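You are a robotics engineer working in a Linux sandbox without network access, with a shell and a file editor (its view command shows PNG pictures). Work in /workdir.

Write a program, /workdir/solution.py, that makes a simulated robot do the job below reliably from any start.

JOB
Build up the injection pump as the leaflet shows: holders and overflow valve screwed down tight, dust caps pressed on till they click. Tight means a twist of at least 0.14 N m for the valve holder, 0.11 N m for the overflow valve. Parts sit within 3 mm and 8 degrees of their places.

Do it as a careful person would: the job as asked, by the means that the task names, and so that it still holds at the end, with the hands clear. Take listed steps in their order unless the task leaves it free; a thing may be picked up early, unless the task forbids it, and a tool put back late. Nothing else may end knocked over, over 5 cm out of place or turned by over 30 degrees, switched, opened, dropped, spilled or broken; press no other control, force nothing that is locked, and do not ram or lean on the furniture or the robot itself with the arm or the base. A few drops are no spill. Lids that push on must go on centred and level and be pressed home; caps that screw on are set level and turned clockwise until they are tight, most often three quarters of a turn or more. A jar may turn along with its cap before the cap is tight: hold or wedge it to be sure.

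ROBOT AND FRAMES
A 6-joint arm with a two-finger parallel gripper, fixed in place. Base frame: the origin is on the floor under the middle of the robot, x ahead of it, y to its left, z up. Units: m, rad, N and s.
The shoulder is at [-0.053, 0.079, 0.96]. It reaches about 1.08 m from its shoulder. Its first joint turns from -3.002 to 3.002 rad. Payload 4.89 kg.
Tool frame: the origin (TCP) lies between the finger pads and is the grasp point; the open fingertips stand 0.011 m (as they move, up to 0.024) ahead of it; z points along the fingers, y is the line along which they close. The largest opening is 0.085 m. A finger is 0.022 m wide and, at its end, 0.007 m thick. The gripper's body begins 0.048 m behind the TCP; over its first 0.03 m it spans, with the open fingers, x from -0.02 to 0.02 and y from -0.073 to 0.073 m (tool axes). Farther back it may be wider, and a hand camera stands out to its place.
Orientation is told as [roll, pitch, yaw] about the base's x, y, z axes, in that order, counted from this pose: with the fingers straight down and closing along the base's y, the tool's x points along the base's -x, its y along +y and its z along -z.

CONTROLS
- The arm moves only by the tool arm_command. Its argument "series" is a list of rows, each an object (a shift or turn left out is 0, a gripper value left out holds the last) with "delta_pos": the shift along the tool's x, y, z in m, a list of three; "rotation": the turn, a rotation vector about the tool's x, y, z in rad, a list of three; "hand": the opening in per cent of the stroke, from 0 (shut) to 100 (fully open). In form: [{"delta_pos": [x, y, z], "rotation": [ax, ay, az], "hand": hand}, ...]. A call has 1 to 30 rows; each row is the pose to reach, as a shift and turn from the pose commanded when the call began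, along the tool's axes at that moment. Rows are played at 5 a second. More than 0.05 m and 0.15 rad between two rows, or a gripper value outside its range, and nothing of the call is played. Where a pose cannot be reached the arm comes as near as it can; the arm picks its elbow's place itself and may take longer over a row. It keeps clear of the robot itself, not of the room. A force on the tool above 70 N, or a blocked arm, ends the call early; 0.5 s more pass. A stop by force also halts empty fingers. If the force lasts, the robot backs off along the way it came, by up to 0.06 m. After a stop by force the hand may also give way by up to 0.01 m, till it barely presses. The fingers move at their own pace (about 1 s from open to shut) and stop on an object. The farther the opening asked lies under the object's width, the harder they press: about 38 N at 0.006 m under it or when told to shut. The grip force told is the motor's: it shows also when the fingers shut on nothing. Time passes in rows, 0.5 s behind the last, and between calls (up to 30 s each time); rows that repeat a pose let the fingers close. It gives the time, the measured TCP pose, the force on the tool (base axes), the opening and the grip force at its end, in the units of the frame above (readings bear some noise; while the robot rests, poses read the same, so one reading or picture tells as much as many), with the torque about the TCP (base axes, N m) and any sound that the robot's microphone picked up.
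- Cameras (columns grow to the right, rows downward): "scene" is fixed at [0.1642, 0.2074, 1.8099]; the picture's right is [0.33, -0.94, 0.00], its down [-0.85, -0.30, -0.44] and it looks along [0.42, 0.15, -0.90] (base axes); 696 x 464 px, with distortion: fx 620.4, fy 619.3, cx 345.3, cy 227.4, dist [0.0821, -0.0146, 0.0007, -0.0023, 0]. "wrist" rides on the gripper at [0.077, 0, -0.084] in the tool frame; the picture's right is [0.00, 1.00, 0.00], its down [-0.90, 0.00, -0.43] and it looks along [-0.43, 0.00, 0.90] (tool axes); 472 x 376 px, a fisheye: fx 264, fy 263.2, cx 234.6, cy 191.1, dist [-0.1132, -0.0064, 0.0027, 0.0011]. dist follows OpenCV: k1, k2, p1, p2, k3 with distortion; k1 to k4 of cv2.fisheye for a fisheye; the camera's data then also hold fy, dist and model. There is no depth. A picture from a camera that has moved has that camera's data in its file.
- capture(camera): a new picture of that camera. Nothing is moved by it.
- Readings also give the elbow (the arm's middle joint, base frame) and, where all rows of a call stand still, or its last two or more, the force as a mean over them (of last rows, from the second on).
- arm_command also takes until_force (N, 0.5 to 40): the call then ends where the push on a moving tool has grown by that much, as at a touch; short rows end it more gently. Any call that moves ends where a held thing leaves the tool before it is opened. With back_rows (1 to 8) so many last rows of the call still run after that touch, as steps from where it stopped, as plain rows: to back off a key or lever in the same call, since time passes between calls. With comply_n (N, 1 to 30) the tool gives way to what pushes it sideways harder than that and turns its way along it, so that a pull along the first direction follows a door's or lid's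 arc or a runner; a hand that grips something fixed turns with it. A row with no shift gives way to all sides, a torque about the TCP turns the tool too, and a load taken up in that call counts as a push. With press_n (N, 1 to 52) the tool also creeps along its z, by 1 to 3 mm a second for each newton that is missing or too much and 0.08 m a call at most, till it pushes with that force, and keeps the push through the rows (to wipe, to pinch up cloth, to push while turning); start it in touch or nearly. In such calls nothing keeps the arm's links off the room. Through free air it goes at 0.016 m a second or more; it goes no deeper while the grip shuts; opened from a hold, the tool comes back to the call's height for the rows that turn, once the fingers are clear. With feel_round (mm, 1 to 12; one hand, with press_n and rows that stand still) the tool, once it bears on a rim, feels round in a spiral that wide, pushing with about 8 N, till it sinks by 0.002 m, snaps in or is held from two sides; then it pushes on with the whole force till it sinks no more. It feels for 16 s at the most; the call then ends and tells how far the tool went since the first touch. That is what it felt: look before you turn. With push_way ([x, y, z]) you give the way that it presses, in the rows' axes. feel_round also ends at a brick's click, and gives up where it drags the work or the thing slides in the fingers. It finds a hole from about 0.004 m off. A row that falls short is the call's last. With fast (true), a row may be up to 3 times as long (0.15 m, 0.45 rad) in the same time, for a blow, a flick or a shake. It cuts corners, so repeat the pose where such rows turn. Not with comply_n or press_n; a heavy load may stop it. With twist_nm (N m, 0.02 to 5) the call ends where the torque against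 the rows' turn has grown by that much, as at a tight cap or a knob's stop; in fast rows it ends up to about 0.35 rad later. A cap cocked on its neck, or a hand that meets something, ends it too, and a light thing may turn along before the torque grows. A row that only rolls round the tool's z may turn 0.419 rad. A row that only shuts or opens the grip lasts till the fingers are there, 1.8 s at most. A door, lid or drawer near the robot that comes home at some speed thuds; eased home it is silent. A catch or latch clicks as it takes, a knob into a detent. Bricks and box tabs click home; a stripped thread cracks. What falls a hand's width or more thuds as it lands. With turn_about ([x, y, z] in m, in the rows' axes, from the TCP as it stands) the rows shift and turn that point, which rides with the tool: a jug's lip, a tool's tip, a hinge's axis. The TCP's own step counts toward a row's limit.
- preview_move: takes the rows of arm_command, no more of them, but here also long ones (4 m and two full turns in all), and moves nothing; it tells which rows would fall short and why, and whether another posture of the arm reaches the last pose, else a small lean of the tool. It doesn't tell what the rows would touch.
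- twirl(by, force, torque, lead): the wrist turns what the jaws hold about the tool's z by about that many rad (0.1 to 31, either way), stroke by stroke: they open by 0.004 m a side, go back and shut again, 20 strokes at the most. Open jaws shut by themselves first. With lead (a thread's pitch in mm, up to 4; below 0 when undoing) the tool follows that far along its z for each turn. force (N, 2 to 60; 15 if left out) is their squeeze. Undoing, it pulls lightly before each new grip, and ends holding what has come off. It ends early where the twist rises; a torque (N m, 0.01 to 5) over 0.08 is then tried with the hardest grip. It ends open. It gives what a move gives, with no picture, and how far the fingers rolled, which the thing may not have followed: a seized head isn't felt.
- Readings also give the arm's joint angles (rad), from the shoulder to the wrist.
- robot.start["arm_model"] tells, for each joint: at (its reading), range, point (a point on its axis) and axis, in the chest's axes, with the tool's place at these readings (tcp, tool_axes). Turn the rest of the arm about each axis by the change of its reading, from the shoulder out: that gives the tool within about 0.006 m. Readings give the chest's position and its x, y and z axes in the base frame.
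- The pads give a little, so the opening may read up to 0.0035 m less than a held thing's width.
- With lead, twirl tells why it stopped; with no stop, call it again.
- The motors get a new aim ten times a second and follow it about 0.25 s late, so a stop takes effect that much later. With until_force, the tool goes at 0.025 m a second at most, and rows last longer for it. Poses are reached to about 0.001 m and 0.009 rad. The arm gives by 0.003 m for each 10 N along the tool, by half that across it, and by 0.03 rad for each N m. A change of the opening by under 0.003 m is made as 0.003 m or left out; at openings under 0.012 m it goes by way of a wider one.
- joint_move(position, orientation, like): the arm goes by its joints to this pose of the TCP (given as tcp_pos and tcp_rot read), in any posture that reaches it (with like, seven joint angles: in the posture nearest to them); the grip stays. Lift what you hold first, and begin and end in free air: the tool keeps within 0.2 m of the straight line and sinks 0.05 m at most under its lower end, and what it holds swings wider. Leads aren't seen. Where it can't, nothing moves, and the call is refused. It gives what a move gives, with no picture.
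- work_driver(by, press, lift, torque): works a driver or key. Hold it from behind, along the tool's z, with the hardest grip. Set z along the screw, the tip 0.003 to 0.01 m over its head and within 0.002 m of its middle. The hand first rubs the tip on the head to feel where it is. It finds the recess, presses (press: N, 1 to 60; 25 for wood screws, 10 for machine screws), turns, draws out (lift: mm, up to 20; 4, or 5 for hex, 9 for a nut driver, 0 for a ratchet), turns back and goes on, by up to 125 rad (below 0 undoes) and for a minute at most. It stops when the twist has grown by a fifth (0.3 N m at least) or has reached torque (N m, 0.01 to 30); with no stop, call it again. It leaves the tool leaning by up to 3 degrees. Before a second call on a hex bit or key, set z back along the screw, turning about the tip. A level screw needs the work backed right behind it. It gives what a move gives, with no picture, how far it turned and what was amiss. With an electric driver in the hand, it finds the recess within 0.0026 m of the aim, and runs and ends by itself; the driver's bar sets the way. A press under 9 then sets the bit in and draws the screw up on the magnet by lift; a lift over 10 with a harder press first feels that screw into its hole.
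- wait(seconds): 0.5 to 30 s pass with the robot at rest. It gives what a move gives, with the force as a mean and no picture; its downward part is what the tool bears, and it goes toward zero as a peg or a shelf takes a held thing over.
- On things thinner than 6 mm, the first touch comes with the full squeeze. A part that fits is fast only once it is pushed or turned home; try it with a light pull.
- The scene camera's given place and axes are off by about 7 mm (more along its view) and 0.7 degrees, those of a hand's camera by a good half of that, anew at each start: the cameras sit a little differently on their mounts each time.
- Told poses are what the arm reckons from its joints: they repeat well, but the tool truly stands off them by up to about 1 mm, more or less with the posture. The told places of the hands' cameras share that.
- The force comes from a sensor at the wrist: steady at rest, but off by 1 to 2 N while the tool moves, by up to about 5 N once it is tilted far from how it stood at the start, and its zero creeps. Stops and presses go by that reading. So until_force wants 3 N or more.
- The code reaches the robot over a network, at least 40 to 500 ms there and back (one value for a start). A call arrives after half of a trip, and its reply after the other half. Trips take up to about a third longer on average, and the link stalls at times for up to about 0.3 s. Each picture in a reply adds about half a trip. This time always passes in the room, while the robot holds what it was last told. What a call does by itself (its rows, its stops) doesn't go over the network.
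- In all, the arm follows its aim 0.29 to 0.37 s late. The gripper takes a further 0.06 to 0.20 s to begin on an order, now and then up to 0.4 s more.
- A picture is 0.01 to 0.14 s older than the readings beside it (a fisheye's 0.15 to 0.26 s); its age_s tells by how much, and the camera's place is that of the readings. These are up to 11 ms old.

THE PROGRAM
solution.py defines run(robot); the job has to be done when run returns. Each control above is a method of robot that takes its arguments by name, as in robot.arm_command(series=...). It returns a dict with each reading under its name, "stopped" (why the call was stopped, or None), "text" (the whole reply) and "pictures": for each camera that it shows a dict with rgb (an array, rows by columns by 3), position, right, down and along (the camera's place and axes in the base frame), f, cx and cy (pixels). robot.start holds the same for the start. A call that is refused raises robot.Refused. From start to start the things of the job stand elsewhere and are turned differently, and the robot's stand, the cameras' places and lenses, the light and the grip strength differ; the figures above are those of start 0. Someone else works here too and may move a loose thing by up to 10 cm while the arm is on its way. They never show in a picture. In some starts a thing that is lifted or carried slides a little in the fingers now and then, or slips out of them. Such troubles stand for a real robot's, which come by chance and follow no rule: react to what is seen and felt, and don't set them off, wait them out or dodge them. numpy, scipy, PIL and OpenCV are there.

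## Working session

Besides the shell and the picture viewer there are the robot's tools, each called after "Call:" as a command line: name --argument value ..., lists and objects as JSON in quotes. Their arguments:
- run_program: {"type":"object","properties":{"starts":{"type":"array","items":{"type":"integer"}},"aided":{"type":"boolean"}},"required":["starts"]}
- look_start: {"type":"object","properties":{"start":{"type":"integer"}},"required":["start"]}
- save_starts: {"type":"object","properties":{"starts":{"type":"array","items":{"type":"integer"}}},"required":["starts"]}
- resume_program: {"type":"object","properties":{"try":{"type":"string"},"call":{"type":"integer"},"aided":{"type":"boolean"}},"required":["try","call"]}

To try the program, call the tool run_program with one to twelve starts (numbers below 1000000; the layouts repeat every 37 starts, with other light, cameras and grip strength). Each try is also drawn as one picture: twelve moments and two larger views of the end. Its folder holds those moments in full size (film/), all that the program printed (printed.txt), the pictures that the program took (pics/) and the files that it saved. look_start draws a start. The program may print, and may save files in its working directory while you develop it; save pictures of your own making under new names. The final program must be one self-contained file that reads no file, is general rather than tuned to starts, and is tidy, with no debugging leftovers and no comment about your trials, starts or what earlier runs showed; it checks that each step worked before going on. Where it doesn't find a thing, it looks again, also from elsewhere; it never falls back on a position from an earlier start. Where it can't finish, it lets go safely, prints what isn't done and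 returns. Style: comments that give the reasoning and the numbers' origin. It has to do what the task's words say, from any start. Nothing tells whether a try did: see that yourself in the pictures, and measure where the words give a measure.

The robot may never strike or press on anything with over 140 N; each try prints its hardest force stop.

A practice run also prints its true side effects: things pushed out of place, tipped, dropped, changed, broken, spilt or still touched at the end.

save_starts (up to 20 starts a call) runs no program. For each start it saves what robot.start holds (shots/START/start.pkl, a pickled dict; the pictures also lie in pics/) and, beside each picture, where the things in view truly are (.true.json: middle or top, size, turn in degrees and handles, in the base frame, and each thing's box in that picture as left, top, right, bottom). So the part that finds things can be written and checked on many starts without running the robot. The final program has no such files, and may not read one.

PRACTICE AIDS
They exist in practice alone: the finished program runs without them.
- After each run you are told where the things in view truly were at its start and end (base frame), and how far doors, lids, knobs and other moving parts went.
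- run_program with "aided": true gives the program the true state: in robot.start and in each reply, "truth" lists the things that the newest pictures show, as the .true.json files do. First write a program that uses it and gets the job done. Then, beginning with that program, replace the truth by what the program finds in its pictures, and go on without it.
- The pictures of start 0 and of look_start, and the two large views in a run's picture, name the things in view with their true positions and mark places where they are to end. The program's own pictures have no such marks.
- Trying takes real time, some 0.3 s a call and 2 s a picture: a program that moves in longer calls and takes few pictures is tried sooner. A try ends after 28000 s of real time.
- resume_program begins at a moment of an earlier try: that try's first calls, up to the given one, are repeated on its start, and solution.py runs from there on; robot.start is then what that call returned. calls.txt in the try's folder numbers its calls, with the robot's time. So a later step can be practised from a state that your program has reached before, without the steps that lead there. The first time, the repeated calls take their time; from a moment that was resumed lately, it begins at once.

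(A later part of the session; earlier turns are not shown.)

```bash
cd /workdir && sed -n 1640,1920p solution.py
```

```text
                    and bench.body_room(shifted(tool, 0.05 * UP), opening) > enough
                    and bench.room(moved(tool, tips) + 8 * MM * UP) > 4 * MM):
                yield tool


# ---------------------------------------------------------------------------------------------
# The job.
# ---------------------------------------------------------------------------------------------

# The leaflet's steps in their order, as (part, port).
STEPS = [*itertools.product(("valve", "spring", "holder"), range(4)), ("overflow", 4),
         *itertools.product(["cap"], range(4))]
# The height of a part's foot over the pump's top, found by touch: set in, and home.
SEATS = {"valve": (-20, -20), "spring": (-4, -4), "holder": (-3.3, -10.8),
         "overflow": (-3.3, -10.8), "cap": (23.6, 22.4)}
BENEATH = {"spring": "valve", "holder": "spring", "cap": "holder"}
TORQUES = {"holder": 0.22, "overflow": 0.18}     # over half as much again as the job asks for
# Where the bench is looked at, in the pump's frame; a search also takes in its back.
STATIONS = [(-0.42, 0), (-0.42, -0.15), (-0.25, -0.02), (-0.22, -0.16), (-0.07, -0.12),
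            (0.08, -0.12), (0.24, -0.16), (0.27, -0.02), (0.44, -0.16), (0.46, 0)]
BACK_STATIONS = [(0.46, 0.16), (0.26, 0.12), (0.08, 0.07), (-0.08, 0.07), (-0.26, 0.12),
                 (-0.44, 0.16)]
CLOSE, FAR = 0.145, 0.29                         # camera distances for one part and for many


def name_of(kind, index):
    return NAMES[kind] if kind == "overflow" else f"{NAMES[kind]} {index + 1}"


def top_height(kind, home=True):
    """How high over the pump's top the part ends; zero for no part."""
    return (SEATS[kind][home] + PROFILES[kind][-1][1]) * MM if kind else 0.0


def touch_point(lean):
    """Where the shut fingers touch a top: leaning, they do so near their lower edge."""
    return np.array([8 * MM * (lean > 0), 0, fingertip(0)])


class Finder(Mover):
    """Keeps track of the loose parts."""

    def __init__(self, robot):
        super().__init__(robot)
        self.mounted = {}
        self.surveys, self.search_due = 0, False

    def loose_parts(self, kind=None):
        return [part for part in self.bench.parts
                if part not in self.mounted.values() and kind in (None, part.kind)]

    def grid(self, middle, length, width):
        ticks = np.meshgrid(np.arange(-length, length, CELL), np.arange(-width, width, CELL), 0)
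        return (np.stack(ticks, -1)[:, :, 0] @ self.bench.pump.frame[:3, :3].T
                + [*middle[:2], self.bench.height])

    def survey(self, views=()):
        """Look over the whole bench; each further time from other places."""
        bench, pump, views = self.bench, self.bench.pump.frame, list(views)
        first, aside = not self.surveys, heading(np.array(2.4 * self.surveys))
        self.surveys, self.search_due = self.surveys + 1, False
        for station in STATIONS if first else STATIONS + BACK_STATIONS:
            place = moved(pump, [*station, 0] + 0.03 * aside * (not first))
            direction = pump[:3, :3] @ unit([0, -0.2, 1] + 0.25 * aside * (not first))
            with contextlib.suppress(Trouble):
                views.append(self.look_from(place, direction, FAR, ups=(0, 10, 20)))
        grid = self.grid(pump[:3, 3], 0.72, 0.36)
        if bench.top is None:
            bench.wood = wood_colour(views, bench.pump)
        evidence = [Evidence(view, bench) for view in views]
        bench.boards = max(find_boards(evidence, bench, grid), bench.boards, key=len)
        if bench.top is None:
            bench.top, bench.leaflet = find_top_and_leaflet(evidence, bench, grid)
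        del evidence
        self.refresh(views, grid)

    def refresh(self, views, grid):
        """Replace what is known of the parts over the grid by what the views show there."""
        bench = self.bench
        evidence = [Evidence(view, bench) for view in views]
        inside = [part for part in self.loose_parts()
                  if np.linalg.norm(grid[..., :2] - part.middle[:2], axis=-1).min() < CELL]
        unseen = [part for part in inside
                  if all(np.mean(one.worth(part.points()) > 0.08) < 0.8 for one in evidence)]
        bench.parts = [part for part in bench.parts if part not in inside]
        for one, part in itertools.product(evidence, bench.parts):
            one.spend(part)
        found = find_parts(evidence, bench, grid + 14 * MM * UP)
        bench.parts += found + [part for part in unseen
                                if all(new.distance(part.middle) > 5 * MM for new in found)]
        # A shadow can pass for a dark part, with a likeness of up to 0.5. So a faint find is
        # dropped if the kit is complete without it.
        for kind in PROFILES:
            needed = sum(step[0] == kind and step not in self.mounted for step in STEPS)
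            spare = sorted(self.loose_parts(kind), key=lambda part: -part.likeness)[needed:]
            bench.parts = [part for part in bench.parts
                           if part not in spare or part.likeness > 0.55]

    def look_twice(self, place, distance):
        """Two pictures, from above and from 35 degrees aside: between them they give heights."""
        first = self.look_from(place, UP, distance)

        def awkward(back):
            apart = angle_between(back, first.eye - place)
            return (((angle_between(back, UP) - 35 * DEG) / (10 * DEG)) ** 2
                    + (np.maximum(28 * DEG - apart, 0) / (5 * DEG)) ** 2)

        return [first, self.look(place, distance, awkward)]

    def look_round(self, place):
        """Look for parts as far round a place as one may have been moved or have rolled."""
        place = np.array([*place[:2], self.bench.height])
        # The pump would hide a place beside or under it, so look a little before it.
        while self.bench.pump.distance(place) < 0.02:
            place -= 0.01 * self.bench.pump.frame[:3, 1]
        self.refresh(self.look_twice(place, FAR), self.grid(place, 0.15, 0.15))

    def inspect(self, part):
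        """Measure a part in close-ups, and its neighbours with it."""
        views = self.look_twice(part.middle, CLOSE)
        self.refresh(views, self.grid(part.middle, 0.05, 0.05))
        found = min(self.loose_parts(part.kind), default=None,
                    key=lambda other: np.linalg.norm(other.middle - part.middle))
        if found is None or np.linalg.norm(found.middle - part.middle) > 0.025:
            self.look_round(part.middle)
            raise Trouble(f"the {NAMES[part.kind]} is no longer where it was")
        if found.kind == "cap" and self.is_open_at_top(found, views):
            self.bench.parts.remove(found)
            found = turned_over(found)
            self.bench.parts.append(found)
        return found

    def is_open_at_top(self, cap, views):
        """The open end of a cap is dark inside."""
        ends = [cap, turned_over(cap)]
        for end in ends:
            if hollowness(end, views) is None and abs(end.axis[2]) < 0.5:
                with contextlib.suppress(Trouble):
                    views.append(self.look_from(cap.middle, unit(end.axis + 0.8 * UP), CLOSE))
        top, foot = (hollowness(end, views) for end in ends)
        # Half way between a closed end, at 0, and an open one that the light falls into, at 0.6.
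        limit = 0.3
        return (limit if top is None else top) > (limit if foot is None else foot)


class Handler(Finder):
    """Takes loose parts and puts them down."""

    def __init__(self, robot):
        super().__init__(robot)
        self.grip = None
        self.failures = []               # tool poses at which taking a part went wrong
        self.lost_at = None              # about where a part has slipped out of the fingers

    def choose(self, kind):
        """The handiest loose part of a kind; upright and near ones first, stubborn ones last."""
        def effort(part):
            tries = sum(np.linalg.norm(tool[:3, 3] - part.middle) < 0.035 for tool in self.failures)
            return (0.7 * tries + (part.axis[2] < 0.999)
                    + np.linalg.norm(part.middle - self.arm.tool[:3, 3]))

        for _ in range(3):
            if not self.loose_parts(kind):
                self.survey()
        if not self.loose_parts(kind):
            raise GiveUp(f"no {NAMES[kind]} is to be found")
        return min(self.loose_parts(kind), key=effort)

    def fetch(self, kind, lean, rounds):
        """Take a part; tells whether it is now held ready for mounting, or was only set out."""
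        part = self.inspect(self.choose(kind))
        grip = choose_grip(self.bench, part, self.failures, lean, rounds) or self.make_room(part)
        if grip is None:
            return False
        self.failures.append(grip.tool)
        self.travel(shifted(grip.tool, 0.05 * grip.way_out), grip.opening)
        if has_moved(grip.part, Evidence(self.shoot(), self.bench)):
            raise Trouble(f"the {NAMES[grip.part.kind]} has moved")
        self.take(grip)
        self.failures.pop()
        if grip.mounts and grip.part is part:
            return True
        self.put_down()
        return False

    def make_room(self, part):
        """For a part that allows no grip: give a grip on a neighbour that can be taken away.
        Failing that, drag the part or a neighbour clear, and give None."""
        def apart(other):
            return -np.inf if other is part else other.distance(part.points()).min()

        self.failures.append(pose(part.middle))
        crowd = sorted((other for other in self.loose_parts() if apart(other) < 0.025), key=apart)
        for other in crowd[1:]:
            if grip := choose_grip(self.bench, other, self.failures):
                return grip
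        for other in crowd:
            if drag := choose_drag(self.bench, other):
                return self.drag(*drag)
        raise Trouble(f"there is no room to take the {NAMES[part.kind]}")

    def drag(self, touch, stroke):
        """Bear lightly on a part with the shut fingers, and draw it out of its corner."""
        self.arm.set_fingers(0)
        self.travel(shifted(touch.tool, 0.05 * touch.way_out))
        self.creep(touch.tool)
        start = self.arm.tool
        if gap_between(start, touch.tool)[0] < 5 * MM:       # else something other was in the way
            self.push(5, [*[start] * 5, *line(start, shifted(start, stroke), 2 * MM)])
        self.arm.go(shifted(self.arm.tool, 0.05 * touch.way_out))

    def take(self, grip):
        """From above the part: close in, grip and lift."""
        self.grip = grip
        self.creep(grip.tool, force=5.0)
        if gap_between(self.arm.tool, grip.tool)[0] > 2.5 * MM:
            self.arm.go(shifted(self.arm.tool, 0.04 * grip.way_out))
            raise Trouble(f"the fingers did not get down to the {NAMES[grip.part.kind]}")
        # Along the pads the part stays where it is, even if the hand has fallen short.
        short = (grip.tool[:3, 3] - self.arm.tool[:3, 3]) @ self.arm.tool[:3, :3] * [1, 0, 1]
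        self.arm.set_fingers(grip.narrowest - 6 * MM)
        # A narrower opening means that only an edge is pinched, a wider one that something
        # else is between the pads.
        if not grip.narrowest - 1.5 * MM < self.arm.opening < grip.width + 4.5 * MM:
            self.arm.set_fingers(grip.opening)
            self.arm.go(shifted(self.arm.tool, 0.04 * grip.way_out))
            raise Trouble(f"the fingers did not close on the {NAMES[grip.part.kind]}")
        self.load = Part(grip.part.kind, shifted(grip.held.frame, short))
        self.bench.parts = [part for part in self.bench.parts if part is not grip.part]
        self.arm.play(self.way_up())
        self.check_load()

    def way_up(self):
        """Poses that lift the part by 35 mm. A falling part can bounce twice that far aside, so
        near the bench's edge they first lead inwards, as low as there is room."""
        tool, top = self.arm.tool, self.bench.top
        up = min(0.05, 0.035 / self.grip.way_out[2]) * self.grip.way_out
        place = moved(inverse(top.frame) @ tool, self.load.middle)[:2]
        inward = top.frame[:3, :2] @ (place.clip(top.low[:2] + 0.09, top.high[:2] - 0.09) - place)
        for first, second in itertools.combinations_with_replacement((0.3, 0.6, 1), 2):
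            start, end, last = shifted(tool, [first * up, second * up + inward, up + inward])
            across = line(start, end, 0.01)
            if inward.any() and all(self.room_at(step) > 7 * MM for step in across):
                return [*line(tool, start, 0.015), start, *across, *line(end, last, 0.015)]
        return line(tool, shifted(tool, up), 0.015)

    def holding(self):
        """Empty fingers would have closed to the 6 mm less that they were told."""
        return self.arm.opening > self.grip.narrowest - 4 * MM

    def check_load(self):
        if not self.holding():
            raise Trouble(f"the {NAMES[self.load.kind]} slipped out of the fingers")

    def let_go(self):
        self.arm.set_fingers(self.arm.opening + 10 * MM)
        part, self.load = Part(self.load.kind, self.arm.tool @ self.load.frame), None
        return part

    def resting_place(self):
        """Where the carried part can be put down, if need be where it lay; and the way out."""
        tools = resting_places(self.bench, self.load, self.grip.up, self.arm.opening + 10 * MM,
                               self.arm.tool)
        for tool in itertools.islice(tools, 0, 30, 3):
            if self.route(shifted(tool, CLEAR * UP)):
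                return tool, UP
        self.failures.append(self.grip.tool)
        return self.grip.tool, self.grip.way_out

    def put_down(self):
        """Set the carried part on the bench.

        If it touches down too early, something unknown is there, and the spot counts as taken
        till it is looked at. If it does so on another spot too, the part has slid in the fingers.
        """
        for last_try in (False, True):
            tool, way_out = self.resting_place()
            self.travel(shifted(tool, CLEAR * way_out))
            self.check_load()
            self.creep(shifted(tool, -4 * MM * UP), slowly=12 * MM)
            self.check_load()
```

```bash
cd /workdir && sed -n 1920,2200p solution.py
```

```text
            self.check_load()
            if last_try or self.arm.tool[2, 3] < tool[2, 3] + 9 * MM:
                break
            self.rise(CLEAR)
            spot = [*moved(tool, self.load.middle)[:2], self.bench.height]
            self.bench.parts.append(Part(self.load.kind, pose(spot)))
        self.bench.parts.append(squared(self.let_go(), self.bench))
        self.arm.go(self.raised(shifted(self.arm.tool, 0.05 * way_out), 0), 0.02)

    def back_off(self):
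        """After a trouble: note a loss, and get the hand clear."""
        if self.load is not None and not self.holding():
            # The fingers take a while to close on nothing, so the part left some 80 mm earlier.
            back = self.grip.tool[:3, 3] - self.arm.tool[:3, 3]
            self.lost_at = self.arm.tool[:3, 3] + unit(back) * min(0.08, np.linalg.norm(back))
            self.load = None
        if self.arm.tool[2, 3] < self.bench.height + PUMP_TOP + 0.09:
            with contextlib.suppress(Trouble):
                self.rise(0.05)

    def recover(self):
        """Empty the hand, and find again what has slipped out of it."""
        if self.load is not None:
            self.put_down()
        if self.lost_at is not None:
            place, self.lost_at = self.lost_at, None
            known = len(self.loose_parts(self.grip.part.kind))
            self.look_round(place)
            self.search_due |= len(self.loose_parts(self.grip.part.kind)) <= known
        if self.search_due:
            self.survey()


class Fitter(Handler):
    """Mounts the parts on the pump."""

    def __init__(self, robot):
        super().__init__(robot)
        self.too_high = []               # by how much each mounted part felt too high

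    def bias(self):
        """Eye and touch differ by up to 2 mm in height, but alike at all ports."""
        return np.median(self.too_high or 0)

    def outward(self, index):
        """Axes whose x points from the robot to a port."""
        return turn(np.arctan2(*(self.bench.port(index) - self.kinematics.base)[1::-1]) * UP)

    def lean_at(self, index, height=0.08, point=touch_point, elbow=0.25):
        """How far the hand must lean outwards to bring a point so high over a port.

        Upright, it reaches about 0.89 m; each degree adds 4.6 mm. The fingertips do not work
        higher than 0.08 m over the pump.
        """
        for lean in np.arange(0, 25, 0.5) * DEG:
            axes = self.outward(index) @ leaning(lean)
            tool = pose(self.bench.port(index) + height * UP - axes @ point(lean), axes)
            if self.kinematics.joints(tool)[2] > elbow:
                return lean
        raise GiveUp("the pump is out of reach")

    def over_port(self, index, height, point):
        """The tool pose that has a point of the tool's frame so high over a port."""
        axes = self.outward(index) @ leaning(self.lean_at(index))
        return pose(self.bench.port(index) + height * UP - axes @ point, axes)

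    def height_of(self, point, index):
        return moved(self.arm.tool, point)[2] - self.bench.port(index)[2]

    def insert(self, index):
        """Lower the carried part into or onto a port till it rests on its seat."""
        kind, foot = self.load.kind, self.load.frame[:3, 3]
        seat, rim = SEATS[kind][0] * MM, top_height(BENEATH.get(kind))
        above = self.over_port(index, rim + 5 * MM, foot)
        # A part that slips should fall a short way, and on the bare bench. So it is carried low,
        # and it comes over the pump only at the end, from the front.
        front = shifted(above, -0.11 * self.bench.pump.frame[:3, 1])
        front[2, 3] = self.cruising(front)
        if self.room_at(front) > 15 * MM:
            self.travel(front)
        self.travel(shifted(above, 0.02 * UP))
        self.check_load()
        if not self.creep(above, slowly=3 * MM):
            self.arm.settle(above)
            self.creep(self.over_port(index, seat - 1.5 * MM, foot), slowly=0.05, force=7.0)
        if self.holding() and self.height_of(foot, index) > seat + 1.5 * MM:
            # The part bears on a rim, so the hand feels round for the way in.
            self.push(8, [self.arm.tool] * 5, feel_round=3)
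        self.check_load()
        # A thread has to be at its start. Other parts are 9 mm or more too high on a rim, and
        # from less they drop home. One that sank 3 mm aside has turned in the fingers or slid off.
        aside = np.hypot(*(moved(self.arm.tool, foot) - self.bench.port(index))[:2])
        short = self.height_of(foot, index) - seat
        if aside > 3 * MM or short > (1.5 if kind in TORQUES else 6) * MM:
            raise Trouble(f"the {NAMES[kind]} did not go in")

    def feel_top(self, kind, index):
        """Touch what stands in a port with the shut fingers; gives its height over the pump."""
        tip, rim = touch_point(self.lean_at(index)), top_height(BENEATH.get(kind))
        above = self.over_port(index, rim + PROFILES[kind][-1][1] * MM + 5 * MM, tip)
        if self.arm.tool[2, 3] < above[2, 3]:
            self.rise(above[2, 3] - self.arm.tool[2, 3])
        self.travel(above)
        self.arm.set_fingers(0)
        # Go slowly from just above where the part is hoped to be.
        for low in (top_height(kind) - 3 * MM, -2 * MM):
            if self.creep(self.over_port(index, low, tip), slowly=8 * MM):
                break
        return self.height_of(tip, index) - self.bias()

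    def straddle(self, kind, index):
        """Bring the open fingers down round the hexagon of a part that stands in its port."""
        opening = widest_section(kind)[2] / 0.866 + 8 * MM
        tip = fingertip(opening) * UP
        self.rise(0.03)
        self.travel(self.over_port(index, top_height(kind, home=False) + 8 * MM, tip), opening)
        if self.creep(self.over_port(index, 12 * MM, tip), slowly=0):
            raise Trouble(f"the fingers do not get round the {NAMES[kind]}")

    def screw(self, index, turns, torque):
        """Twirl the part between the fingers by each of the angles; gives what stopped that."""
        def tilt(angle):
            pads = pose(moved(self.arm.tool, 0.018 * UP))
            swing = pose(rotation=turn(-angle * self.outward(index)[:, 1]))
            if angle:
                self.arm.go(pads @ swing @ inverse(pads) @ self.arm.tool)

        # The hand rolls about its own axis, so at a far port it stands as upright as it can.
        spare = self.lean_at(index) - self.lean_at(index, 0.036, lambda _: np.zeros(3), 0.19)
        if spare and self.load is not None:
            self.let_go()
        self.load = stopped = None
        tilt(-spare)
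        for by in turns:
            # Both threads advance about 2 mm a turn.
            stopped = stopped or self.arm.order(self.robot.twirl, by=by, force=15, torque=torque,
                                                lead=2 * np.sign(by))
        if turns[0] < 0:
            self.arm.set_fingers(self.arm.opening + 8 * MM)      # undoing may end in a hold
        tilt(spare)
        return stopped

    def tighten(self, kind, index):
        """Screw the part down; tells whether the wrist felt the torque."""
        if self.load is None:
            self.straddle(kind, index)
        # The threads are some 22 rad long, more than one call does. Beyond 28 rad the
        # fingertips, which follow the thread, would come down on the pump.
        return "torque asked for" in str(self.screw(index, (19, 9), TORQUES[kind]))

    def press_cap(self):
        """With the shut fingers on the cap, press ever harder; tells whether it clicked.

        Push fits take 5 to 45 N, and the arm can press with 52 N.
        """
        for force in (12, 22, 32, 42, 52):
            if not self.arm.clicked:
                self.push(force, [self.arm.tool] * 8)
        return self.arm.clicked

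    def take_out(self, kind, index, top):
        """Take a part that sits wrongly in a port back to the bench."""
        if kind in TORQUES:
            self.straddle(kind, index)
            self.screw(index, (-19, -19), 2 * TORQUES[kind])
            top = self.feel_top(kind, index)
            if top < top_height(kind, home=False) - 2 * MM:
                raise Trouble(f"the {NAMES[kind]} is still in its thread")
        self.rise(0.02)
        width, heights = MOUNTING_GRIPS[kind]
        foot = top - PROFILES[kind][-1][1] * MM
        height = max(foot + heights[0] * MM, 2 * MM) + corner_drop(self.lean_at(index))
        tool = self.over_port(index, height, fingertip(width * MM) * UP)
        part = Part(kind, pose(self.bench.port(index) + foot * UP))
        grip = Grip(part, tool, width * MM, (width + 14) * MM, None)
        self.travel(pose([*tool[:2, 3], self.arm.tool[2, 3]], tool[:3, :3]), grip.opening)
        self.take(grip)
        self.put_down()

    def mount(self, kind, index):
        """Do one step of the leaflet. What comes next is told by the height felt at the port."""
        empty, home = top_height(BENEATH.get(kind)), top_height(kind)
        set_in = top_height(kind, home=False)
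        bare, fastened, rounds, efforts, troubles = True, False, 0, 0, []
        for _ in range(36):
            try:
                self.recover()
                if bare:
                    if not self.fetch(kind, self.lean_at(index), rounds):
                        rounds += 1
                        continue
                    bare = fastened = self.arm.clicked = False
                    self.insert(index)
                    if kind in TORQUES:
                        fastened = self.tighten(kind, index)
                    else:
                        self.let_go()
                top = self.feel_top(kind, index)
                fast = fastened or set_in == home or (kind == "cap" and self.arm.clicked)
                bare = top < empty + 2 * MM
                # The first part to go in is a valve, which is either home or far from it.
                if fast and not bare and abs(top - home) < (2.5 if self.too_high else 4) * MM:
                    self.too_high.append(top + self.bias() - home)
                    part = Part(kind, pose(self.bench.port(index) + SEATS[kind][1] * MM * UP))
                    self.mounted[kind, index] = part
                    self.bench.parts.append(part)
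                    return self.rise(0.03)
                if bare:
                    self.rise(0.03)
                elif not fast and top < set_in + 2.5 * MM and efforts < 3:
                    efforts += 1
                    fastened = self.press_cap() if kind == "cap" else self.tighten(kind, index)
                else:
                    fastened, self.arm.clicked, efforts = False, False, 0
                    self.take_out(kind, index, top)
            except Trouble as trouble:
                if str(trouble) not in troubles:
                    print(f"{name_of(kind, index)}: {trouble}")
                troubles.append(str(trouble))
                # When much goes wrong, what is known of the bench may be out of date.
                self.search_due |= len(troubles) % 4 == 0
                self.back_off()
        raise GiveUp(f"too many attempts went wrong with the {name_of(kind, index)}")

    def get_ready(self):
        for _ in range(3):
            try:
                return self.survey(self.measure_pump())
            except Trouble as trouble:
                print(trouble)
                self.back_off()
        raise GiveUp("the pump could not be measured")

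    def retire(self):
        """Put down what is still in the hand, and end high over the bench."""
        for attempt in range(4):
            try:
                if self.load is not None and attempt < 2:
                    self.put_down()
                elif self.load is not None:
                    # There is no way to a free spot, so the part is set on what is beneath it.
                    tool = self.arm.tool
                    self.creep(shifted(tool, (self.bench.height - tool[2, 3]) * UP))
                    self.let_go()
                    self.rise(CLEAR)
                return self.travel(self.raised(self.arm.tool, self.bench.height + 0.3), NARROW)
            except Trouble:
                self.back_off()


def run(robot):
    fitter = Fitter(robot)
    try:
        fitter.get_ready()
        for kind, index in STEPS:
            fitter.mount(kind, index)
    except GiveUp as reason:
        print(f"Stopping: {reason}.")
    finally:
        fitter.retire()
        left = [name_of(*step) for step in STEPS if step not in fitter.mounted]
        print(f"Not done: {', '.join(left)}." if left else "The pump is built up.")
```

Call:
run_program --starts '[109,110,111,112,113,114,115,116,117,118,121,122]'

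```text
start 109: the program ran to its end; ended at 1686 s after 603 calls; force stops 0; side effects: none; picture: runs/022_start109/film.png
truly, at the start (base frame, m): delivery valve middle [0.805, 0.164, 0.755], turned 117.0 degrees; delivery spring middle [0.736, 0.022, 0.75], turned 26.0 degrees; delivery valve middle [0.688, 0.321, 0.755], turned -81.0 degrees; delivery spring middle [0.853, 0.307, 0.76], turned -87.0 degrees; delivery valve middle [0.762, 0.446, 0.755], turned 43.0 degrees; delivery spring middle [0.663, 0.129, 0.75], turned 29.0 degrees; delivery valve middle [0.681, 0.005, 0.755], turned 177.0 degrees; delivery spring middle [0.786, 0.085, 0.75], turned -90.0 degrees; valve holder middle [0.716, -0.148, 0.762], turned 91.0 degrees; dust cap middle [0.601, -0.05, 0.749], turned -171.0 degrees; valve holder middle [0.619, -0.206, 0.762], turned 60.0 degrees; dust cap middle [0.879, -0.215, 0.749], turned -45.0 degrees; valve holder middle [0.565, -0.204, 0.752], turned 179.0 degrees; dust cap middle [0.812, -0.145, 0.749], turned 84.0 degrees; valve holder middle [0.718, 0.098, 0.752], turned 27.0 degrees; dust cap middle [0.811, -0.236, 0.749], turned 51.0 degrees
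truly, at the end (base frame, m): valve holder middle [0.88, 0.083, 0.87], turned 55.0 degrees; dust cap middle [0.857, -0.01, 0.889], turned -138.0 degrees; valve holder middle [0.869, 0.037, 0.87], turned 41.0 degrees; dust cap middle [0.869, 0.037, 0.889], turned -12.0 degrees; valve holder middle [0.857, -0.01, 0.87], turned 127.0 degrees; dust cap middle [0.892, 0.13, 0.889], turned 34.0 degrees; valve holder middle [0.892, 0.13, 0.87], turned 89.0 degrees; dust cap middle [0.88, 0.083, 0.889], turned 86.0 degrees; overflow valve middle [0.845, -0.058, 0.866], turned -145.0 degrees; leaflet middle [1.11, -0.127, 0.873], turned -98.0 degrees; parts board middle [0.669, -0.165, 0.748], turned -104.0 degrees; parts board middle [0.882, 0.328, 0.749], turned -128.0 degrees
dust cap 2: the fingers did not close on the dust cap
dust cap 4: the dust cap is no longer where it was
The pump is built up.

start 110: the program ran to its end; ended at 1774 s after 584 calls; force stops 0; side effects: none; picture: runs/022_start110/film.png
truly, at the start (base frame, m): delivery valve middle [0.609, 0.696, 0.755], turned 163.0 degrees; delivery spring middle [0.696, 0.489, 0.75], turned 22.0 degrees; delivery valve middle [0.784, 0.489, 0.755], turned 78.0 degrees; delivery spring middle [0.641, 0.144, 0.745], turned 87.0 degrees; delivery valve middle [0.562, 0.204, 0.755], turned 7.0 degrees; delivery spring middle [0.646, 0.402, 0.76], turned 52.0 degrees; delivery valve middle [0.549, 0.262, 0.755], turned -30.0 degrees; delivery spring middle [0.587, 0.316, 0.75], turned 87.0 degrees; valve holder middle [0.598, -0.084, 0.753], turned -132.0 degrees; dust cap middle [0.503, 0.343, 0.749], turned -29.0 degrees; valve holder middle [0.49, 0.196, 0.752], turned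 -100.0 degrees; dust cap middle [0.481, 0.267, 0.749], turned -54.0 degrees; valve holder middle [0.576, 0.153, 0.752], turned -68.0 degrees; dust cap middle [0.604, 0.209, 0.749], turned 55.0 degrees; valve holder middle [0.674, -0.139, 0.752], turned 24.0 degrees; dust cap middle [0.466, 0.135, 0.749], turned -31.0 degrees
truly, at the end (base frame, m): valve holder middle [0.725, 0.19, 0.87], turned 95.0 degrees; dust cap middle [0.728, 0.238, 0.889], turned -41.0 degrees; valve holder middle [0.728, 0.238, 0.87], turned -151.0 degrees; dust cap middle [0.725, 0.19, 0.889], turned -54.0 degrees; valve holder middle [0.732, 0.286, 0.87], turned 103.0 degrees; dust cap middle [0.732, 0.286, 0.889], turned 63.0 degrees; valve holder middle [0.721, 0.142, 0.87], turned -168.0 degrees; dust cap middle [0.721, 0.142, 0.889], turned -19.0 degrees; overflow valve middle [0.717, 0.092, 0.866], turned -92.0 degrees; leaflet middle [0.984, 0.308, 0.873], turned -78.0 degrees; parts board middle [0.519, -0.068, 0.748], turned -94.0 degrees
overflow valve: the overflow valve slipped out of the fingers
The pump is built up.

start 111: the program ran to its end; ended at 1893 s after 658 calls; force stops 0; side effects: none; picture: runs/022_start111/film.png
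truly, at the start (base frame, m): delivery valve middle [0.566, 0.436, 0.755], turned -146.0 degrees; delivery spring middle [0.571, 0.67, 0.745], turned -114.0 degrees; delivery valve middle [0.521, 0.557, 0.755], turned 92.0 degrees; delivery spring middle [0.671, 0.691, 0.76], turned -153.0 degrees; delivery valve middle [0.637, 0.475, 0.755], turned 159.0 degrees; delivery spring middle [0.576, 0.567, 0.76], turned 36.0 degrees; delivery valve middle [0.589, 0.315, 0.755], turned 49.0 degrees; delivery spring middle [0.59, 0.469, 0.75], turned 141.0 degrees; valve holder middle [0.519, 0.391, 0.752], turned 103.0 degrees; dust cap middle [0.547, 0.487, 0.749], turned 30.0 degrees; valve holder middle [0.599, 0.367, 0.752], turned -37.0 degrees; dust cap middle [0.801, -0.021, 0.749], turned -10.0 degrees; valve holder middle [0.566, 0.167, 0.762], turned 153.0 degrees; dust cap middle [0.68, 0.13, 0.748], turned -103.0 degrees; valve holder middle [0.508, 0.102, 0.752], turned 116.0 degrees; dust cap middle [0.561, -0.071, 0.758], turned 0.0 degrees
truly, at the end (base frame, m): valve holder middle [0.742, 0.38, 0.87], turned 36.0 degrees; dust cap middle [0.742, 0.38, 0.889], turned 30.0 degrees; valve holder middle [0.743, 0.428, 0.87], turned -146.0 degrees; dust cap middle [0.743, 0.428, 0.889], turned 38.0 degrees; valve holder middle [0.741, 0.332, 0.87], turned 109.0 degrees; dust cap middle [0.739, 0.284, 0.889], turned -66.0 degrees; valve holder middle [0.739, 0.284, 0.87], turned 141.0 degrees; dust cap middle [0.741, 0.332, 0.889], turned 42.0 degrees; overflow valve middle [0.738, 0.234, 0.866], turned -140.0 degrees; leaflet middle [0.94, 0.327, 0.873], turned -88.0 degrees; parts board middle [0.585, 0.041, 0.748], turned -102.0 degrees
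The pump is built up.

start 112: the program ran to its end; ended at 2113 s after 813 calls; force stops 0; side effects: none; picture: runs/022_start112/film.png
truly, at the start (base frame, m): delivery valve middle [0.513, 0.804, 0.755], turned -114.0 degrees; delivery spring middle [0.57, 0.407, 0.75], turned 125.0 degrees; delivery valve middle [0.531, 0.294, 0.755], turned 89.0 degrees; delivery spring middle [0.466, 0.582, 0.76], turned -81.0 degrees; delivery valve middle [0.61, 0.259, 0.755], turned -119.0 degrees; delivery spring middle [0.665, 0.72, 0.75], turned -119.0 degrees; delivery valve middle [0.512, 0.354, 0.755], turned 51.0 degrees; delivery spring middle [0.669, 0.633, 0.75], turned 41.0 degrees; valve holder middle [0.521, 0.24, 0.752], turned 107.0 degrees; dust cap middle [0.475, 0.183, 0.748], turned 97.0 degrees; valve holder middle [0.576, 0.319, 0.752], turned 25.0 degrees; dust cap middle [0.64, 0.176, 0.748], turned 99.0 degrees; valve holder middle [0.669, 0.032, 0.752], turned 32.0 degrees; dust cap middle [0.554, -0.074, 0.748], turned 12.0 degrees; valve holder middle [0.571, 0.021, 0.762], turned 22.0 degrees; dust cap middle [0.765, -0.121, 0.749], turned -35.0 degrees
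truly, at the end (base frame, m): valve holder middle [0.688, 0.373, 0.87], turned -125.0 degrees; dust cap middle [0.692, 0.325, 0.889], turned 132.0 degrees; valve holder middle [0.685, 0.421, 0.87], turned 175.0 degrees; dust cap middle [0.688, 0.373, 0.889], turned -60.0 degrees; valve holder middle [0.692, 0.325, 0.87], turned 47.0 degrees; dust cap middle [0.695, 0.277, 0.889], turned 166.0 degrees; valve holder middle [0.695, 0.277, 0.87], turned 45.0 degrees; dust cap middle [0.685, 0.421, 0.889], turned 76.0 degrees; overflow valve middle [0.699, 0.227, 0.866], turned 83.0 degrees; leaflet middle [0.922, 0.43, 0.873], turned -73.0 degrees; parts board middle [0.565, 0.071, 0.748], turned -86.0 degrees
delivery valve 4: the arm did not get to its goal (stopped in row 5: the held thing left the tool; the commanded pose is now the measured one)
dust cap 1: the dust cap did not go in
The pump is built up.

start 113: the program ran to its end; ended at 1683 s after 568 calls; force stops 0; side effects: none; picture: runs/022_start113/film.png
truly, at the start (base frame, m): delivery valve middle [0.576, -0.235, 0.755], turned -151.0 degrees; delivery spring middle [0.713, -0.149, 0.75], turned -162.0 degrees; delivery valve middle [0.635, -0.235, 0.755], turned -63.0 degrees; delivery spring middle [0.602, 0.126, 0.75], turned 30.0 degrees; delivery valve middle [0.545, -0.278, 0.755], turned 18.0 degrees; delivery spring middle [0.606, -0.285, 0.75], turned -64.0 degrees; delivery valve middle [0.731, -0.102, 0.755], turned 123.0 degrees; delivery spring middle [0.495, -0.226, 0.75], turned -147.0 degrees; valve holder middle [0.664, -0.3, 0.76], turned -34.0 degrees; dust cap middle [0.583, -0.406, 0.749], turned 35.0 degrees; valve holder middle [0.715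, -0.635, 0.752], turned -90.0 degrees; dust cap middle [0.555, -0.599, 0.758], turned 46.0 degrees; valve holder middle [0.683, -0.514, 0.752], turned 75.0 degrees; dust cap middle [0.554, -0.366, 0.749], turned 47.0 degrees; valve holder middle [0.52, -0.456, 0.753], turned -162.0 degrees; dust cap middle [0.522, -0.725, 0.758], turned -86.0 degrees
truly, at the end (base frame, m): valve holder middle [0.724, -0.263, 0.87], turned 33.0 degrees; dust cap middle [0.724, -0.263, 0.889], turned 58.0 degrees; valve holder middle [0.725, -0.407, 0.87], turned -162.0 degrees; dust cap middle [0.725, -0.359, 0.889], turned 78.0 degrees; valve holder middle [0.724, -0.311, 0.87], turned 73.0 degrees; dust cap middle [0.724, -0.311, 0.889], turned 67.0 degrees; valve holder middle [0.725, -0.359, 0.87], turned 153.0 degrees; dust cap middle [0.725, -0.407, 0.889], turned -58.0 degrees; overflow valve middle [0.725, -0.457, 0.866], turned -151.0 degrees; leaflet middle [0.998, -0.258, 0.873], turned -85.0 degrees; parts board middle [0.581, -0.604, 0.748], turned -90.0 degrees
The pump is built up.

start 114: the program ran to its end; ended at 1800 s after 622 calls; force stops 0; side effects: none; picture: runs/022_start114/film.png
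truly, at the start (base frame, m): delivery valve middle [0.771, 0.596, 0.755], turned -172.0 degrees; delivery spring middle [0.533, 0.645, 0.76], turned -123.0 degrees; delivery valve middle [0.664, 0.744, 0.755], turned 144.0 degrees; delivery spring middle [0.716, 0.552, 0.75], turned 78.0 degrees; delivery valve middle [0.565, 0.599, 0.765], turned -2.0 degrees; delivery spring middle [0.507, 0.462, 0.76], turned -126.0 degrees; delivery valve middle [0.516, 0.344, 0.755], turned -125.0 degrees; delivery spring middle [0.524, 0.305, 0.75], turned -115.0 degrees; valve holder middle [0.6, 0.332, 0.752], turned 67.0 degrees; dust cap middle [0.539, 0.253, 0.749], turned 7.0 degrees; valve holder middle [0.468, 0.075, 0.752], turned 9.0 degrees; dust cap middle [0.594, 0.202, 0.749], turned -67.0 degrees; valve holder middle [0.642, 0.222, 0.752], turned -163.0 degrees; dust cap middle [0.716, 0.01, 0.749], turned 151.0 degrees; valve holder middle [0.608, -0.124, 0.752], turned -114.0 degrees; dust cap middle [0.535, -0.165, 0.749], turned -49.0 degrees
truly, at the end (base frame, m): valve holder middle [0.717, 0.338, 0.87], turned 175.0 degrees; dust cap middle [0.717, 0.338, 0.889], turned 19.0 degrees; valve holder middle [0.718, 0.29, 0.87], turned 18.0 degrees; dust cap middle [0.716, 0.386, 0.889], turned -36.0 degrees; valve holder middle [0.716, 0.386, 0.87], turned 34.0 degrees; dust cap middle [0.718, 0.29, 0.889], turned -170.0 degrees; valve holder middle [0.719, 0.242, 0.87], turned -108.0 degrees; dust cap middle [0.719, 0.242, 0.889], turned -4.0 degrees; overflow valve middle [0.721, 0.192, 0.866], turned 80.0 degrees; leaflet middle [0.948, 0.359, 0.873], turned -96.0 degrees; parts board middle [0.579, 0.042, 0.748], turned -89.0 degrees
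The pump is built up.

start 115: the program ran to its end; ended at 1849 s after 654 calls; force stops 0; side effects: none; picture: runs/022_start115/film.png
truly, at the start (base frame, m): delivery valve middle [0.843, 0.156, 0.755], turned -100.0 degrees; delivery spring middle [0.87, 0.467, 0.76], turned 57.0 degrees; delivery valve middle [0.801, 0.592, 0.755], turned 79.0 degrees; delivery spring middle [0.745, 0.223, 0.75], turned 1.0 degrees; delivery valve middle [0.784, 0.197, 0.755], turned 45.0 degrees; delivery spring middle [1.045, 0.385, 0.75], turned 134.0 degrees; delivery valve middle [0.65, 0.029, 0.755], turned 5.0 degrees; delivery spring middle [0.844, 0.111, 0.75], turned 6.0 degrees; valve holder middle [0.719, 0.301, 0.752], turned 141.0 degrees; dust cap middle [0.797, 0.135, 0.749], turned -29.0 degrees; valve holder middle [0.71, -0.176, 0.762], turned -45.0 degrees; dust cap middle [0.819, 0.247, 0.749], turned -178.0 degrees; valve holder middle [0.718, 0.082, 0.752], turned -96.0 degrees; dust cap middle [0.713, 0.14, 0.749], turned -97.0 degrees; valve holder middle [0.647, -0.039, 0.752], turned 6.0 degrees; dust cap middle [0.909, -0.086, 0.749], turned 106.0 degrees
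truly, at the end (base frame, m): valve holder middle [0.941, 0.177, 0.87], turned 72.0 degrees; dust cap middle [0.931, 0.13, 0.889], turned -21.0 degrees; valve holder middle [0.921, 0.083, 0.87], turned -55.0 degrees; dust cap middle [0.941, 0.177, 0.889], turned 179.0 degrees; valve holder middle [0.951, 0.224, 0.87], turned -162.0 degrees; dust cap middle [0.921, 0.083, 0.889], turned -92.0 degrees; valve holder middle [0.931, 0.13, 0.87], turned 19.0 degrees; dust cap middle [0.951, 0.224, 0.889], turned -180.0 degrees; overflow valve middle [0.911, 0.034, 0.866], turned 62.0 degrees; parts board middle [0.739, -0.079, 0.748], turned -102.0 degrees; leaflet middle [1.22, 0.21, 0.873], turned -98.0 degrees; parts board middle [0.855, 0.408, 0.749], turned -101.0 degrees
The pump is built up.

start 116: the program ran to its end; ended at 1724 s after 654 calls; force stops 0; side effects: none; picture: runs/022_start116/film.png
truly, at the start (base frame, m): delivery valve middle [0.568, 0.537, 0.755], turned 107.0 degrees; delivery spring middle [0.597, 0.692, 0.76], turned -4.0 degrees; delivery valve middle [0.603, 0.579, 0.755], turned 60.0 degrees; delivery spring middle [0.652, 0.809, 0.76], turned 58.0 degrees; delivery valve middle [0.625, 0.517, 0.755], turned -41.0 degrees; delivery spring middle [0.646, 0.87, 0.75], turned -169.0 degrees; delivery valve middle [0.672, 0.493, 0.755], turned -70.0 degrees; delivery spring middle [0.547, 0.465, 0.75], turned -5.0 degrees; valve holder middle [0.613, 0.14, 0.752], turned -177.0 degrees; dust cap middle [0.603, 0.472, 0.749], turned 58.0 degrees; valve holder middle [0.626, 0.205, 0.754], turned 92.0 degrees; dust cap middle [0.667, 0.388, 0.749], turned 100.0 degrees; valve holder middle [0.71, 0.021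, 0.752], turned -97.0 degrees; dust cap middle [0.649, 0.584, 0.749], turned 172.0 degrees; valve holder middle [0.716, 0.262, 0.762], turned 126.0 degrees; dust cap middle [0.583, 0.394, 0.749], turned -58.0 degrees
truly, at the end (base frame, m): valve holder middle [0.773, 0.506, 0.87], turned -142.0 degrees; dust cap middle [0.773, 0.506, 0.889], turned 67.0 degrees; valve holder middle [0.763, 0.553, 0.87], turned 102.0 degrees; dust cap middle [0.753, 0.6, 0.889], turned 124.0 degrees; valve holder middle [0.782, 0.459, 0.87], turned 133.0 degrees; dust cap middle [0.763, 0.553, 0.889], turned 180.0 degrees; valve holder middle [0.753, 0.6, 0.87], turned 105.0 degrees; dust cap middle [0.782, 0.459, 0.889], turned -56.0 degrees; overflow valve middle [0.793, 0.41, 0.866], turned 108.0 degrees; leaflet middle [1.07, 0.568, 0.873], turned -81.0 degrees; parts board middle [0.72, 0.182, 0.748], turned -67.0 degrees; parts board middle [0.597, 0.721, 0.749], turned -87.0 degrees
dust cap 4: the dust cap is no longer where it was
The pump is built up.

start 117: the program ran to its end; ended at 1733 s after 675 calls; force stops 0; side effects: none; picture: runs/022_start117/film.png
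truly, at the start (base frame, m): delivery valve middle [0.919, 0.425, 0.755], turned 174.0 degrees; delivery spring middle [0.626, 0.425, 0.75], turned -5.0 degrees; delivery valve middle [0.715, 0.223, 0.755], turned -98.0 degrees; delivery spring middle [0.62, 0.092, 0.75], turned 18.0 degrees; delivery valve middle [0.704, 0.137, 0.755], turned 99.0 degrees; delivery spring middle [0.752, 0.521, 0.76], turned -11.0 degrees; delivery valve middle [0.803, 0.559, 0.755], turned 143.0 degrees; delivery spring middle [0.839, 0.406, 0.75], turned -24.0 degrees; valve holder middle [0.607, 0.299, 0.752], turned -66.0 degrees; dust cap middle [0.705, 0.093, 0.749], turned 166.0 degrees; valve holder middle [0.553, -0.139, 0.762], turned 125.0 degrees; dust cap middle [0.551, -0.259, 0.749], turned 116.0 degrees; valve holder middle [0.644, 0.037, 0.762], turned 62.0 degrees; dust cap middle [0.715, -0.231, 0.749], turned -6.0 degrees; valve holder middle [0.502, -0.082, 0.752], turned -123.0 degrees; dust cap middle [0.694, -0.303, 0.749], turned -177.0 degrees
truly, at the end (base frame, m): valve holder middle [0.821, 0.184, 0.87], turned 170.0 degrees; dust cap middle [0.831, 0.231, 0.889], turned 153.0 degrees; valve holder middle [0.8, 0.09, 0.87], turned -32.0 degrees; dust cap middle [0.8, 0.09, 0.889], turned 167.0 degrees; valve holder middle [0.831, 0.231, 0.87], turned 79.0 degrees; dust cap middle [0.821, 0.184, 0.889], turned 38.0 degrees; valve holder middle [0.81, 0.137, 0.87], turned -108.0 degrees; dust cap middle [0.81, 0.137, 0.889], turned -137.0 degrees; overflow valve middle [0.789, 0.041, 0.866], turned -173.0 degrees; leaflet middle [0.986, 0.013, 0.873], turned -99.0 degrees; parts board middle [0.616, -0.07, 0.748], turned -103.0 degrees
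delivery valve 3: the arm did not get to its goal (stopped in row 7: the held thing left the tool; the commanded pose is now the measured one)
overflow valve: the arm did not get to its goal (stopped in row 7: the held thing left the tool; the commanded pose is now the measured one)
The pump is built up.

start 118: the program ran to its end; ended at 1680 s after 598 calls; force stops 0; side effects: none; picture: runs/022_start118/film.png
truly, at the start (base frame, m): delivery valve middle [0.653, -0.534, 0.755], turned -10.0 degrees; delivery spring middle [0.497, -0.425, 0.75], turned 130.0 degrees; delivery valve middle [0.391, -0.516, 0.755], turned 144.0 degrees; delivery spring middle [0.395, -0.572, 0.75], turned -41.0 degrees; delivery valve middle [0.771, -0.495, 0.755], turned -24.0 degrees; delivery spring middle [0.518, -0.501, 0.75], turned -86.0 degrees; delivery valve middle [0.36, -0.637, 0.763], turned -150.0 degrees; delivery spring middle [0.338, -0.476, 0.75], turned -126.0 degrees; valve holder middle [0.06, -0.753, 0.752], turned 47.0 degrees; dust cap middle [0.449, -0.473, 0.749], turned -49.0 degrees; valve holder middle [0.475, -0.55, 0.753], turned -6.0 degrees; dust cap middle [0.248, -0.835, 0.749], turned -95.0 degrees; valve holder middle [0.142, -0.71, 0.762], turned 175.0 degrees; dust cap middle [0.145, -0.644, 0.758], turned -74.0 degrees; valve holder middle [0.209, -0.567, 0.762], turned -9.0 degrees; dust cap middle [0.3, -0.713, 0.749], turned -50.0 degrees
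truly, at the end (base frame, m): valve holder middle [0.431, -0.666, 0.87], turned -120.0 degrees; dust cap middle [0.514, -0.616, 0.889], turned -43.0 degrees; valve holder middle [0.555, -0.592, 0.87], turned -47.0 degrees; dust cap middle [0.472, -0.641, 0.889], turned -59.0 degrees; valve holder middle [0.472, -0.641, 0.87], turned -37.0 degrees; dust cap middle [0.431, -0.666, 0.889], turned -45.0 degrees; valve holder middle [0.514, -0.616, 0.87], turned -60.0 degrees; dust cap middle [0.555, -0.592, 0.889], turned -85.0 degrees; overflow valve middle [0.388, -0.691, 0.866], turned 79.0 degrees; leaflet middle [0.601, -0.785, 0.873], turned -141.0 degrees; parts board middle [0.189, -0.642, 0.748], turned -149.0 degrees
delivery valve 1: the delivery valve has moved
The pump is built up.

start 121: the program ran to its end; ended at 1697 s after 584 calls; force stops 0; side effects: none; picture: runs/022_start121/film.png
truly, at the start (base frame, m): delivery valve middle [0.694, 0.306, 0.755], turned -177.0 degrees; delivery spring middle [0.706, 0.152, 0.75], turned 41.0 degrees; delivery valve middle [0.655, 0.582, 0.747], turned -4.0 degrees; delivery spring middle [0.628, 0.32, 0.75], turned 63.0 degrees; delivery valve middle [0.848, 0.434, 0.755], turned 84.0 degrees; delivery spring middle [0.667, 0.608, 0.75], turned 177.0 degrees; delivery valve middle [0.707, 0.409, 0.765], turned -39.0 degrees; delivery spring middle [0.664, 0.155, 0.75], turned 85.0 degrees; valve holder middle [0.624, 0.024, 0.762], turned 137.0 degrees; dust cap middle [0.658, 0.292, 0.749], turned 90.0 degrees; valve holder middle [0.763, -0.082, 0.752], turned 112.0 degrees; dust cap middle [0.723, 0.214, 0.749], turned 39.0 degrees; valve holder middle [0.616, 0.176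, 0.752], turned 175.0 degrees; dust cap middle [0.733, 0.255, 0.749], turned 36.0 degrees; valve holder middle [0.648, -0.249, 0.752], turned 41.0 degrees; dust cap middle [0.584, 0.243, 0.749], turned 103.0 degrees
truly, at the end (base frame, m): valve holder middle [0.828, 0.217, 0.87], turned 80.0 degrees; dust cap middle [0.824, 0.169, 0.889], turned 87.0 degrees; valve holder middle [0.824, 0.169, 0.87], turned -166.0 degrees; dust cap middle [0.832, 0.265, 0.889], turned 58.0 degrees; valve holder middle [0.832, 0.265, 0.87], turned 39.0 degrees; dust cap middle [0.828, 0.217, 0.889], turned 52.0 degrees; valve holder middle [0.82, 0.121, 0.87], turned -19.0 degrees; dust cap middle [0.82, 0.121, 0.889], turned 97.0 degrees; overflow valve middle [0.816, 0.072, 0.866], turned -154.0 degrees; leaflet middle [1.053, 0.269, 0.873], turned -85.0 degrees; parts board middle [0.648, -0.031, 0.748], turned -97.0 degrees
The pump is built up.

start 122: the program ran to its end; ended at 1642 s after 616 calls; force stops 0; side effects: none; picture: runs/022_start122/film.png
truly, at the start (base frame, m): delivery valve middle [0.533, 0.652, 0.755], turned -31.0 degrees; delivery spring middle [0.529, 0.384, 0.75], turned -19.0 degrees; delivery spring middle [0.498, 0.435, 0.75], turned -167.0 degrees; delivery valve middle [0.537, 0.33, 0.755], turned 17.0 degrees; delivery spring middle [0.433, 0.304, 0.75], turned -30.0 degrees; delivery valve middle [0.478, 0.626, 0.765], turned 124.0 degrees; delivery spring middle [0.689, 0.623, 0.75], turned -173.0 degrees; valve holder middle [0.572, 0.478, 0.753], turned 47.0 degrees; dust cap middle [0.508, -0.074, 0.749], turned 137.0 degrees; valve holder middle [0.622, 0.055, 0.762], turned -55.0 degrees; dust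 cap middle [0.656, -0.066, 0.749], turned 34.0 degrees; valve holder middle [0.597, 0.278, 0.752], turned -176.0 degrees; dust cap middle [0.59, -0.081, 0.748], turned 40.0 degrees; valve holder middle [0.678, 0.053, 0.752], turned 48.0 degrees; dust cap middle [0.563, 0.022, 0.758], turned 93.0 degrees; overflow valve middle [0.467, 0.137, 0.751], turned 104.0 degrees
truly, at the end (base frame, m): valve holder middle [0.657, 0.41, 0.87], turned -172.0 degrees; dust cap middle [0.664, 0.363, 0.889], turned -162.0 degrees; valve holder middle [0.664, 0.363, 0.87], turned -57.0 degrees; dust cap middle [0.657, 0.41, 0.889], turned 84.0 degrees; valve holder middle [0.651, 0.458, 0.87], turned -53.0 degrees; dust cap middle [0.671, 0.315, 0.889], turned -42.0 degrees; valve holder middle [0.671, 0.315, 0.87], turned 74.0 degrees; dust cap middle [0.651, 0.458, 0.889], turned 146.0 degrees; overflow valve middle [0.678, 0.266, 0.866], turned 92.0 degrees; leaflet middle [0.867, 0.299, 0.873], turned -90.0 degrees; parts board middle [0.555, 0.101, 0.748], turned -82.0 degrees
The pump is built up.
```

View /workdir/runs/022_start112/film.png

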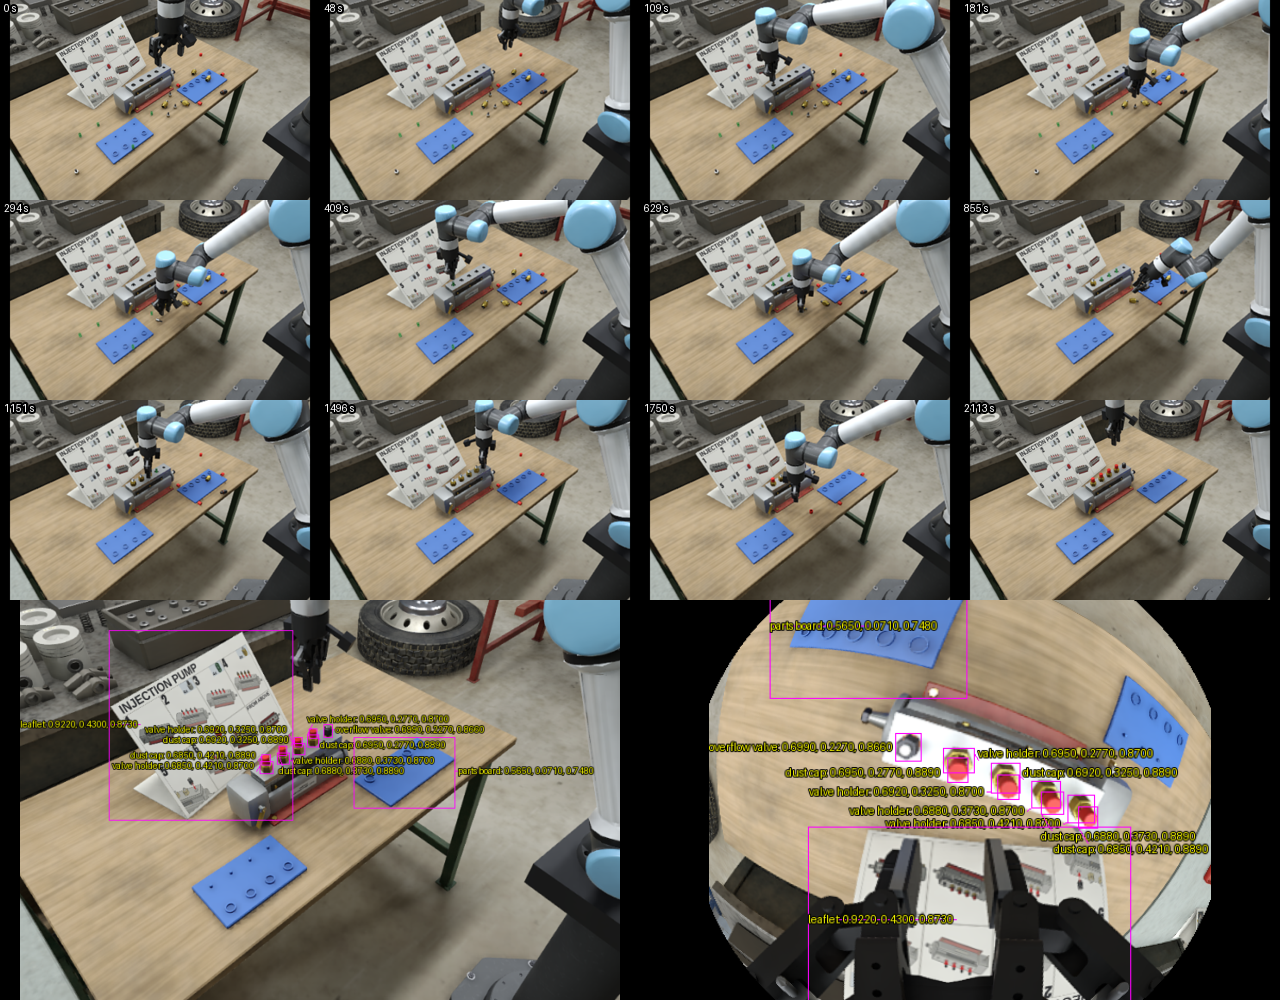

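```bash
cd /workdir; cp solution.py dev/final_022.py; ls runs/022_start112 runs/022_start112/film; sed -n 1,6p runs/022_start112/calls.txt | cut -c1-250; grep -c twirl runs/022_start*/calls.txt; grep twirl runs/022_start112/calls.txt | head -4 | cut -c1-300
```

```text
runs/022_start112:
calls.txt
film
film.png
pics
printed.txt
solution.py

runs/022_start112/film:
00_0s.png
01_48s.png
02_109s.png
03_181s.png
04_294s.png
05_409s.png
06_629s.png
07_855s.png
08_1151s.png
09_1496s.png
10_1750s.png
11_2113s.png
1 2.3 s arm_command
2 2.4 s capture
3 4.2 s arm_command
4 4.3 s capture
5 6.5 s arm_command
6 6.6 s capture
runs/022_start109/calls.txt:10
runs/022_start110/calls.txt:10
runs/022_start111/calls.txt:10
runs/022_start112/calls.txt:10
runs/022_start113/calls.txt:10
runs/022_start114/calls.txt:10
runs/022_start115/calls.txt:10
runs/022_start116/calls.txt:10
runs/022_start117/calls.txt:10
runs/022_start118/calls.txt:10
runs/022_start121/calls.txt:10
runs/022_start122/calls.txt:10
349 770.7 s twirl
350 796.0 s twirl
404 976.5 s twirl
405 1001.0 s twirl
```

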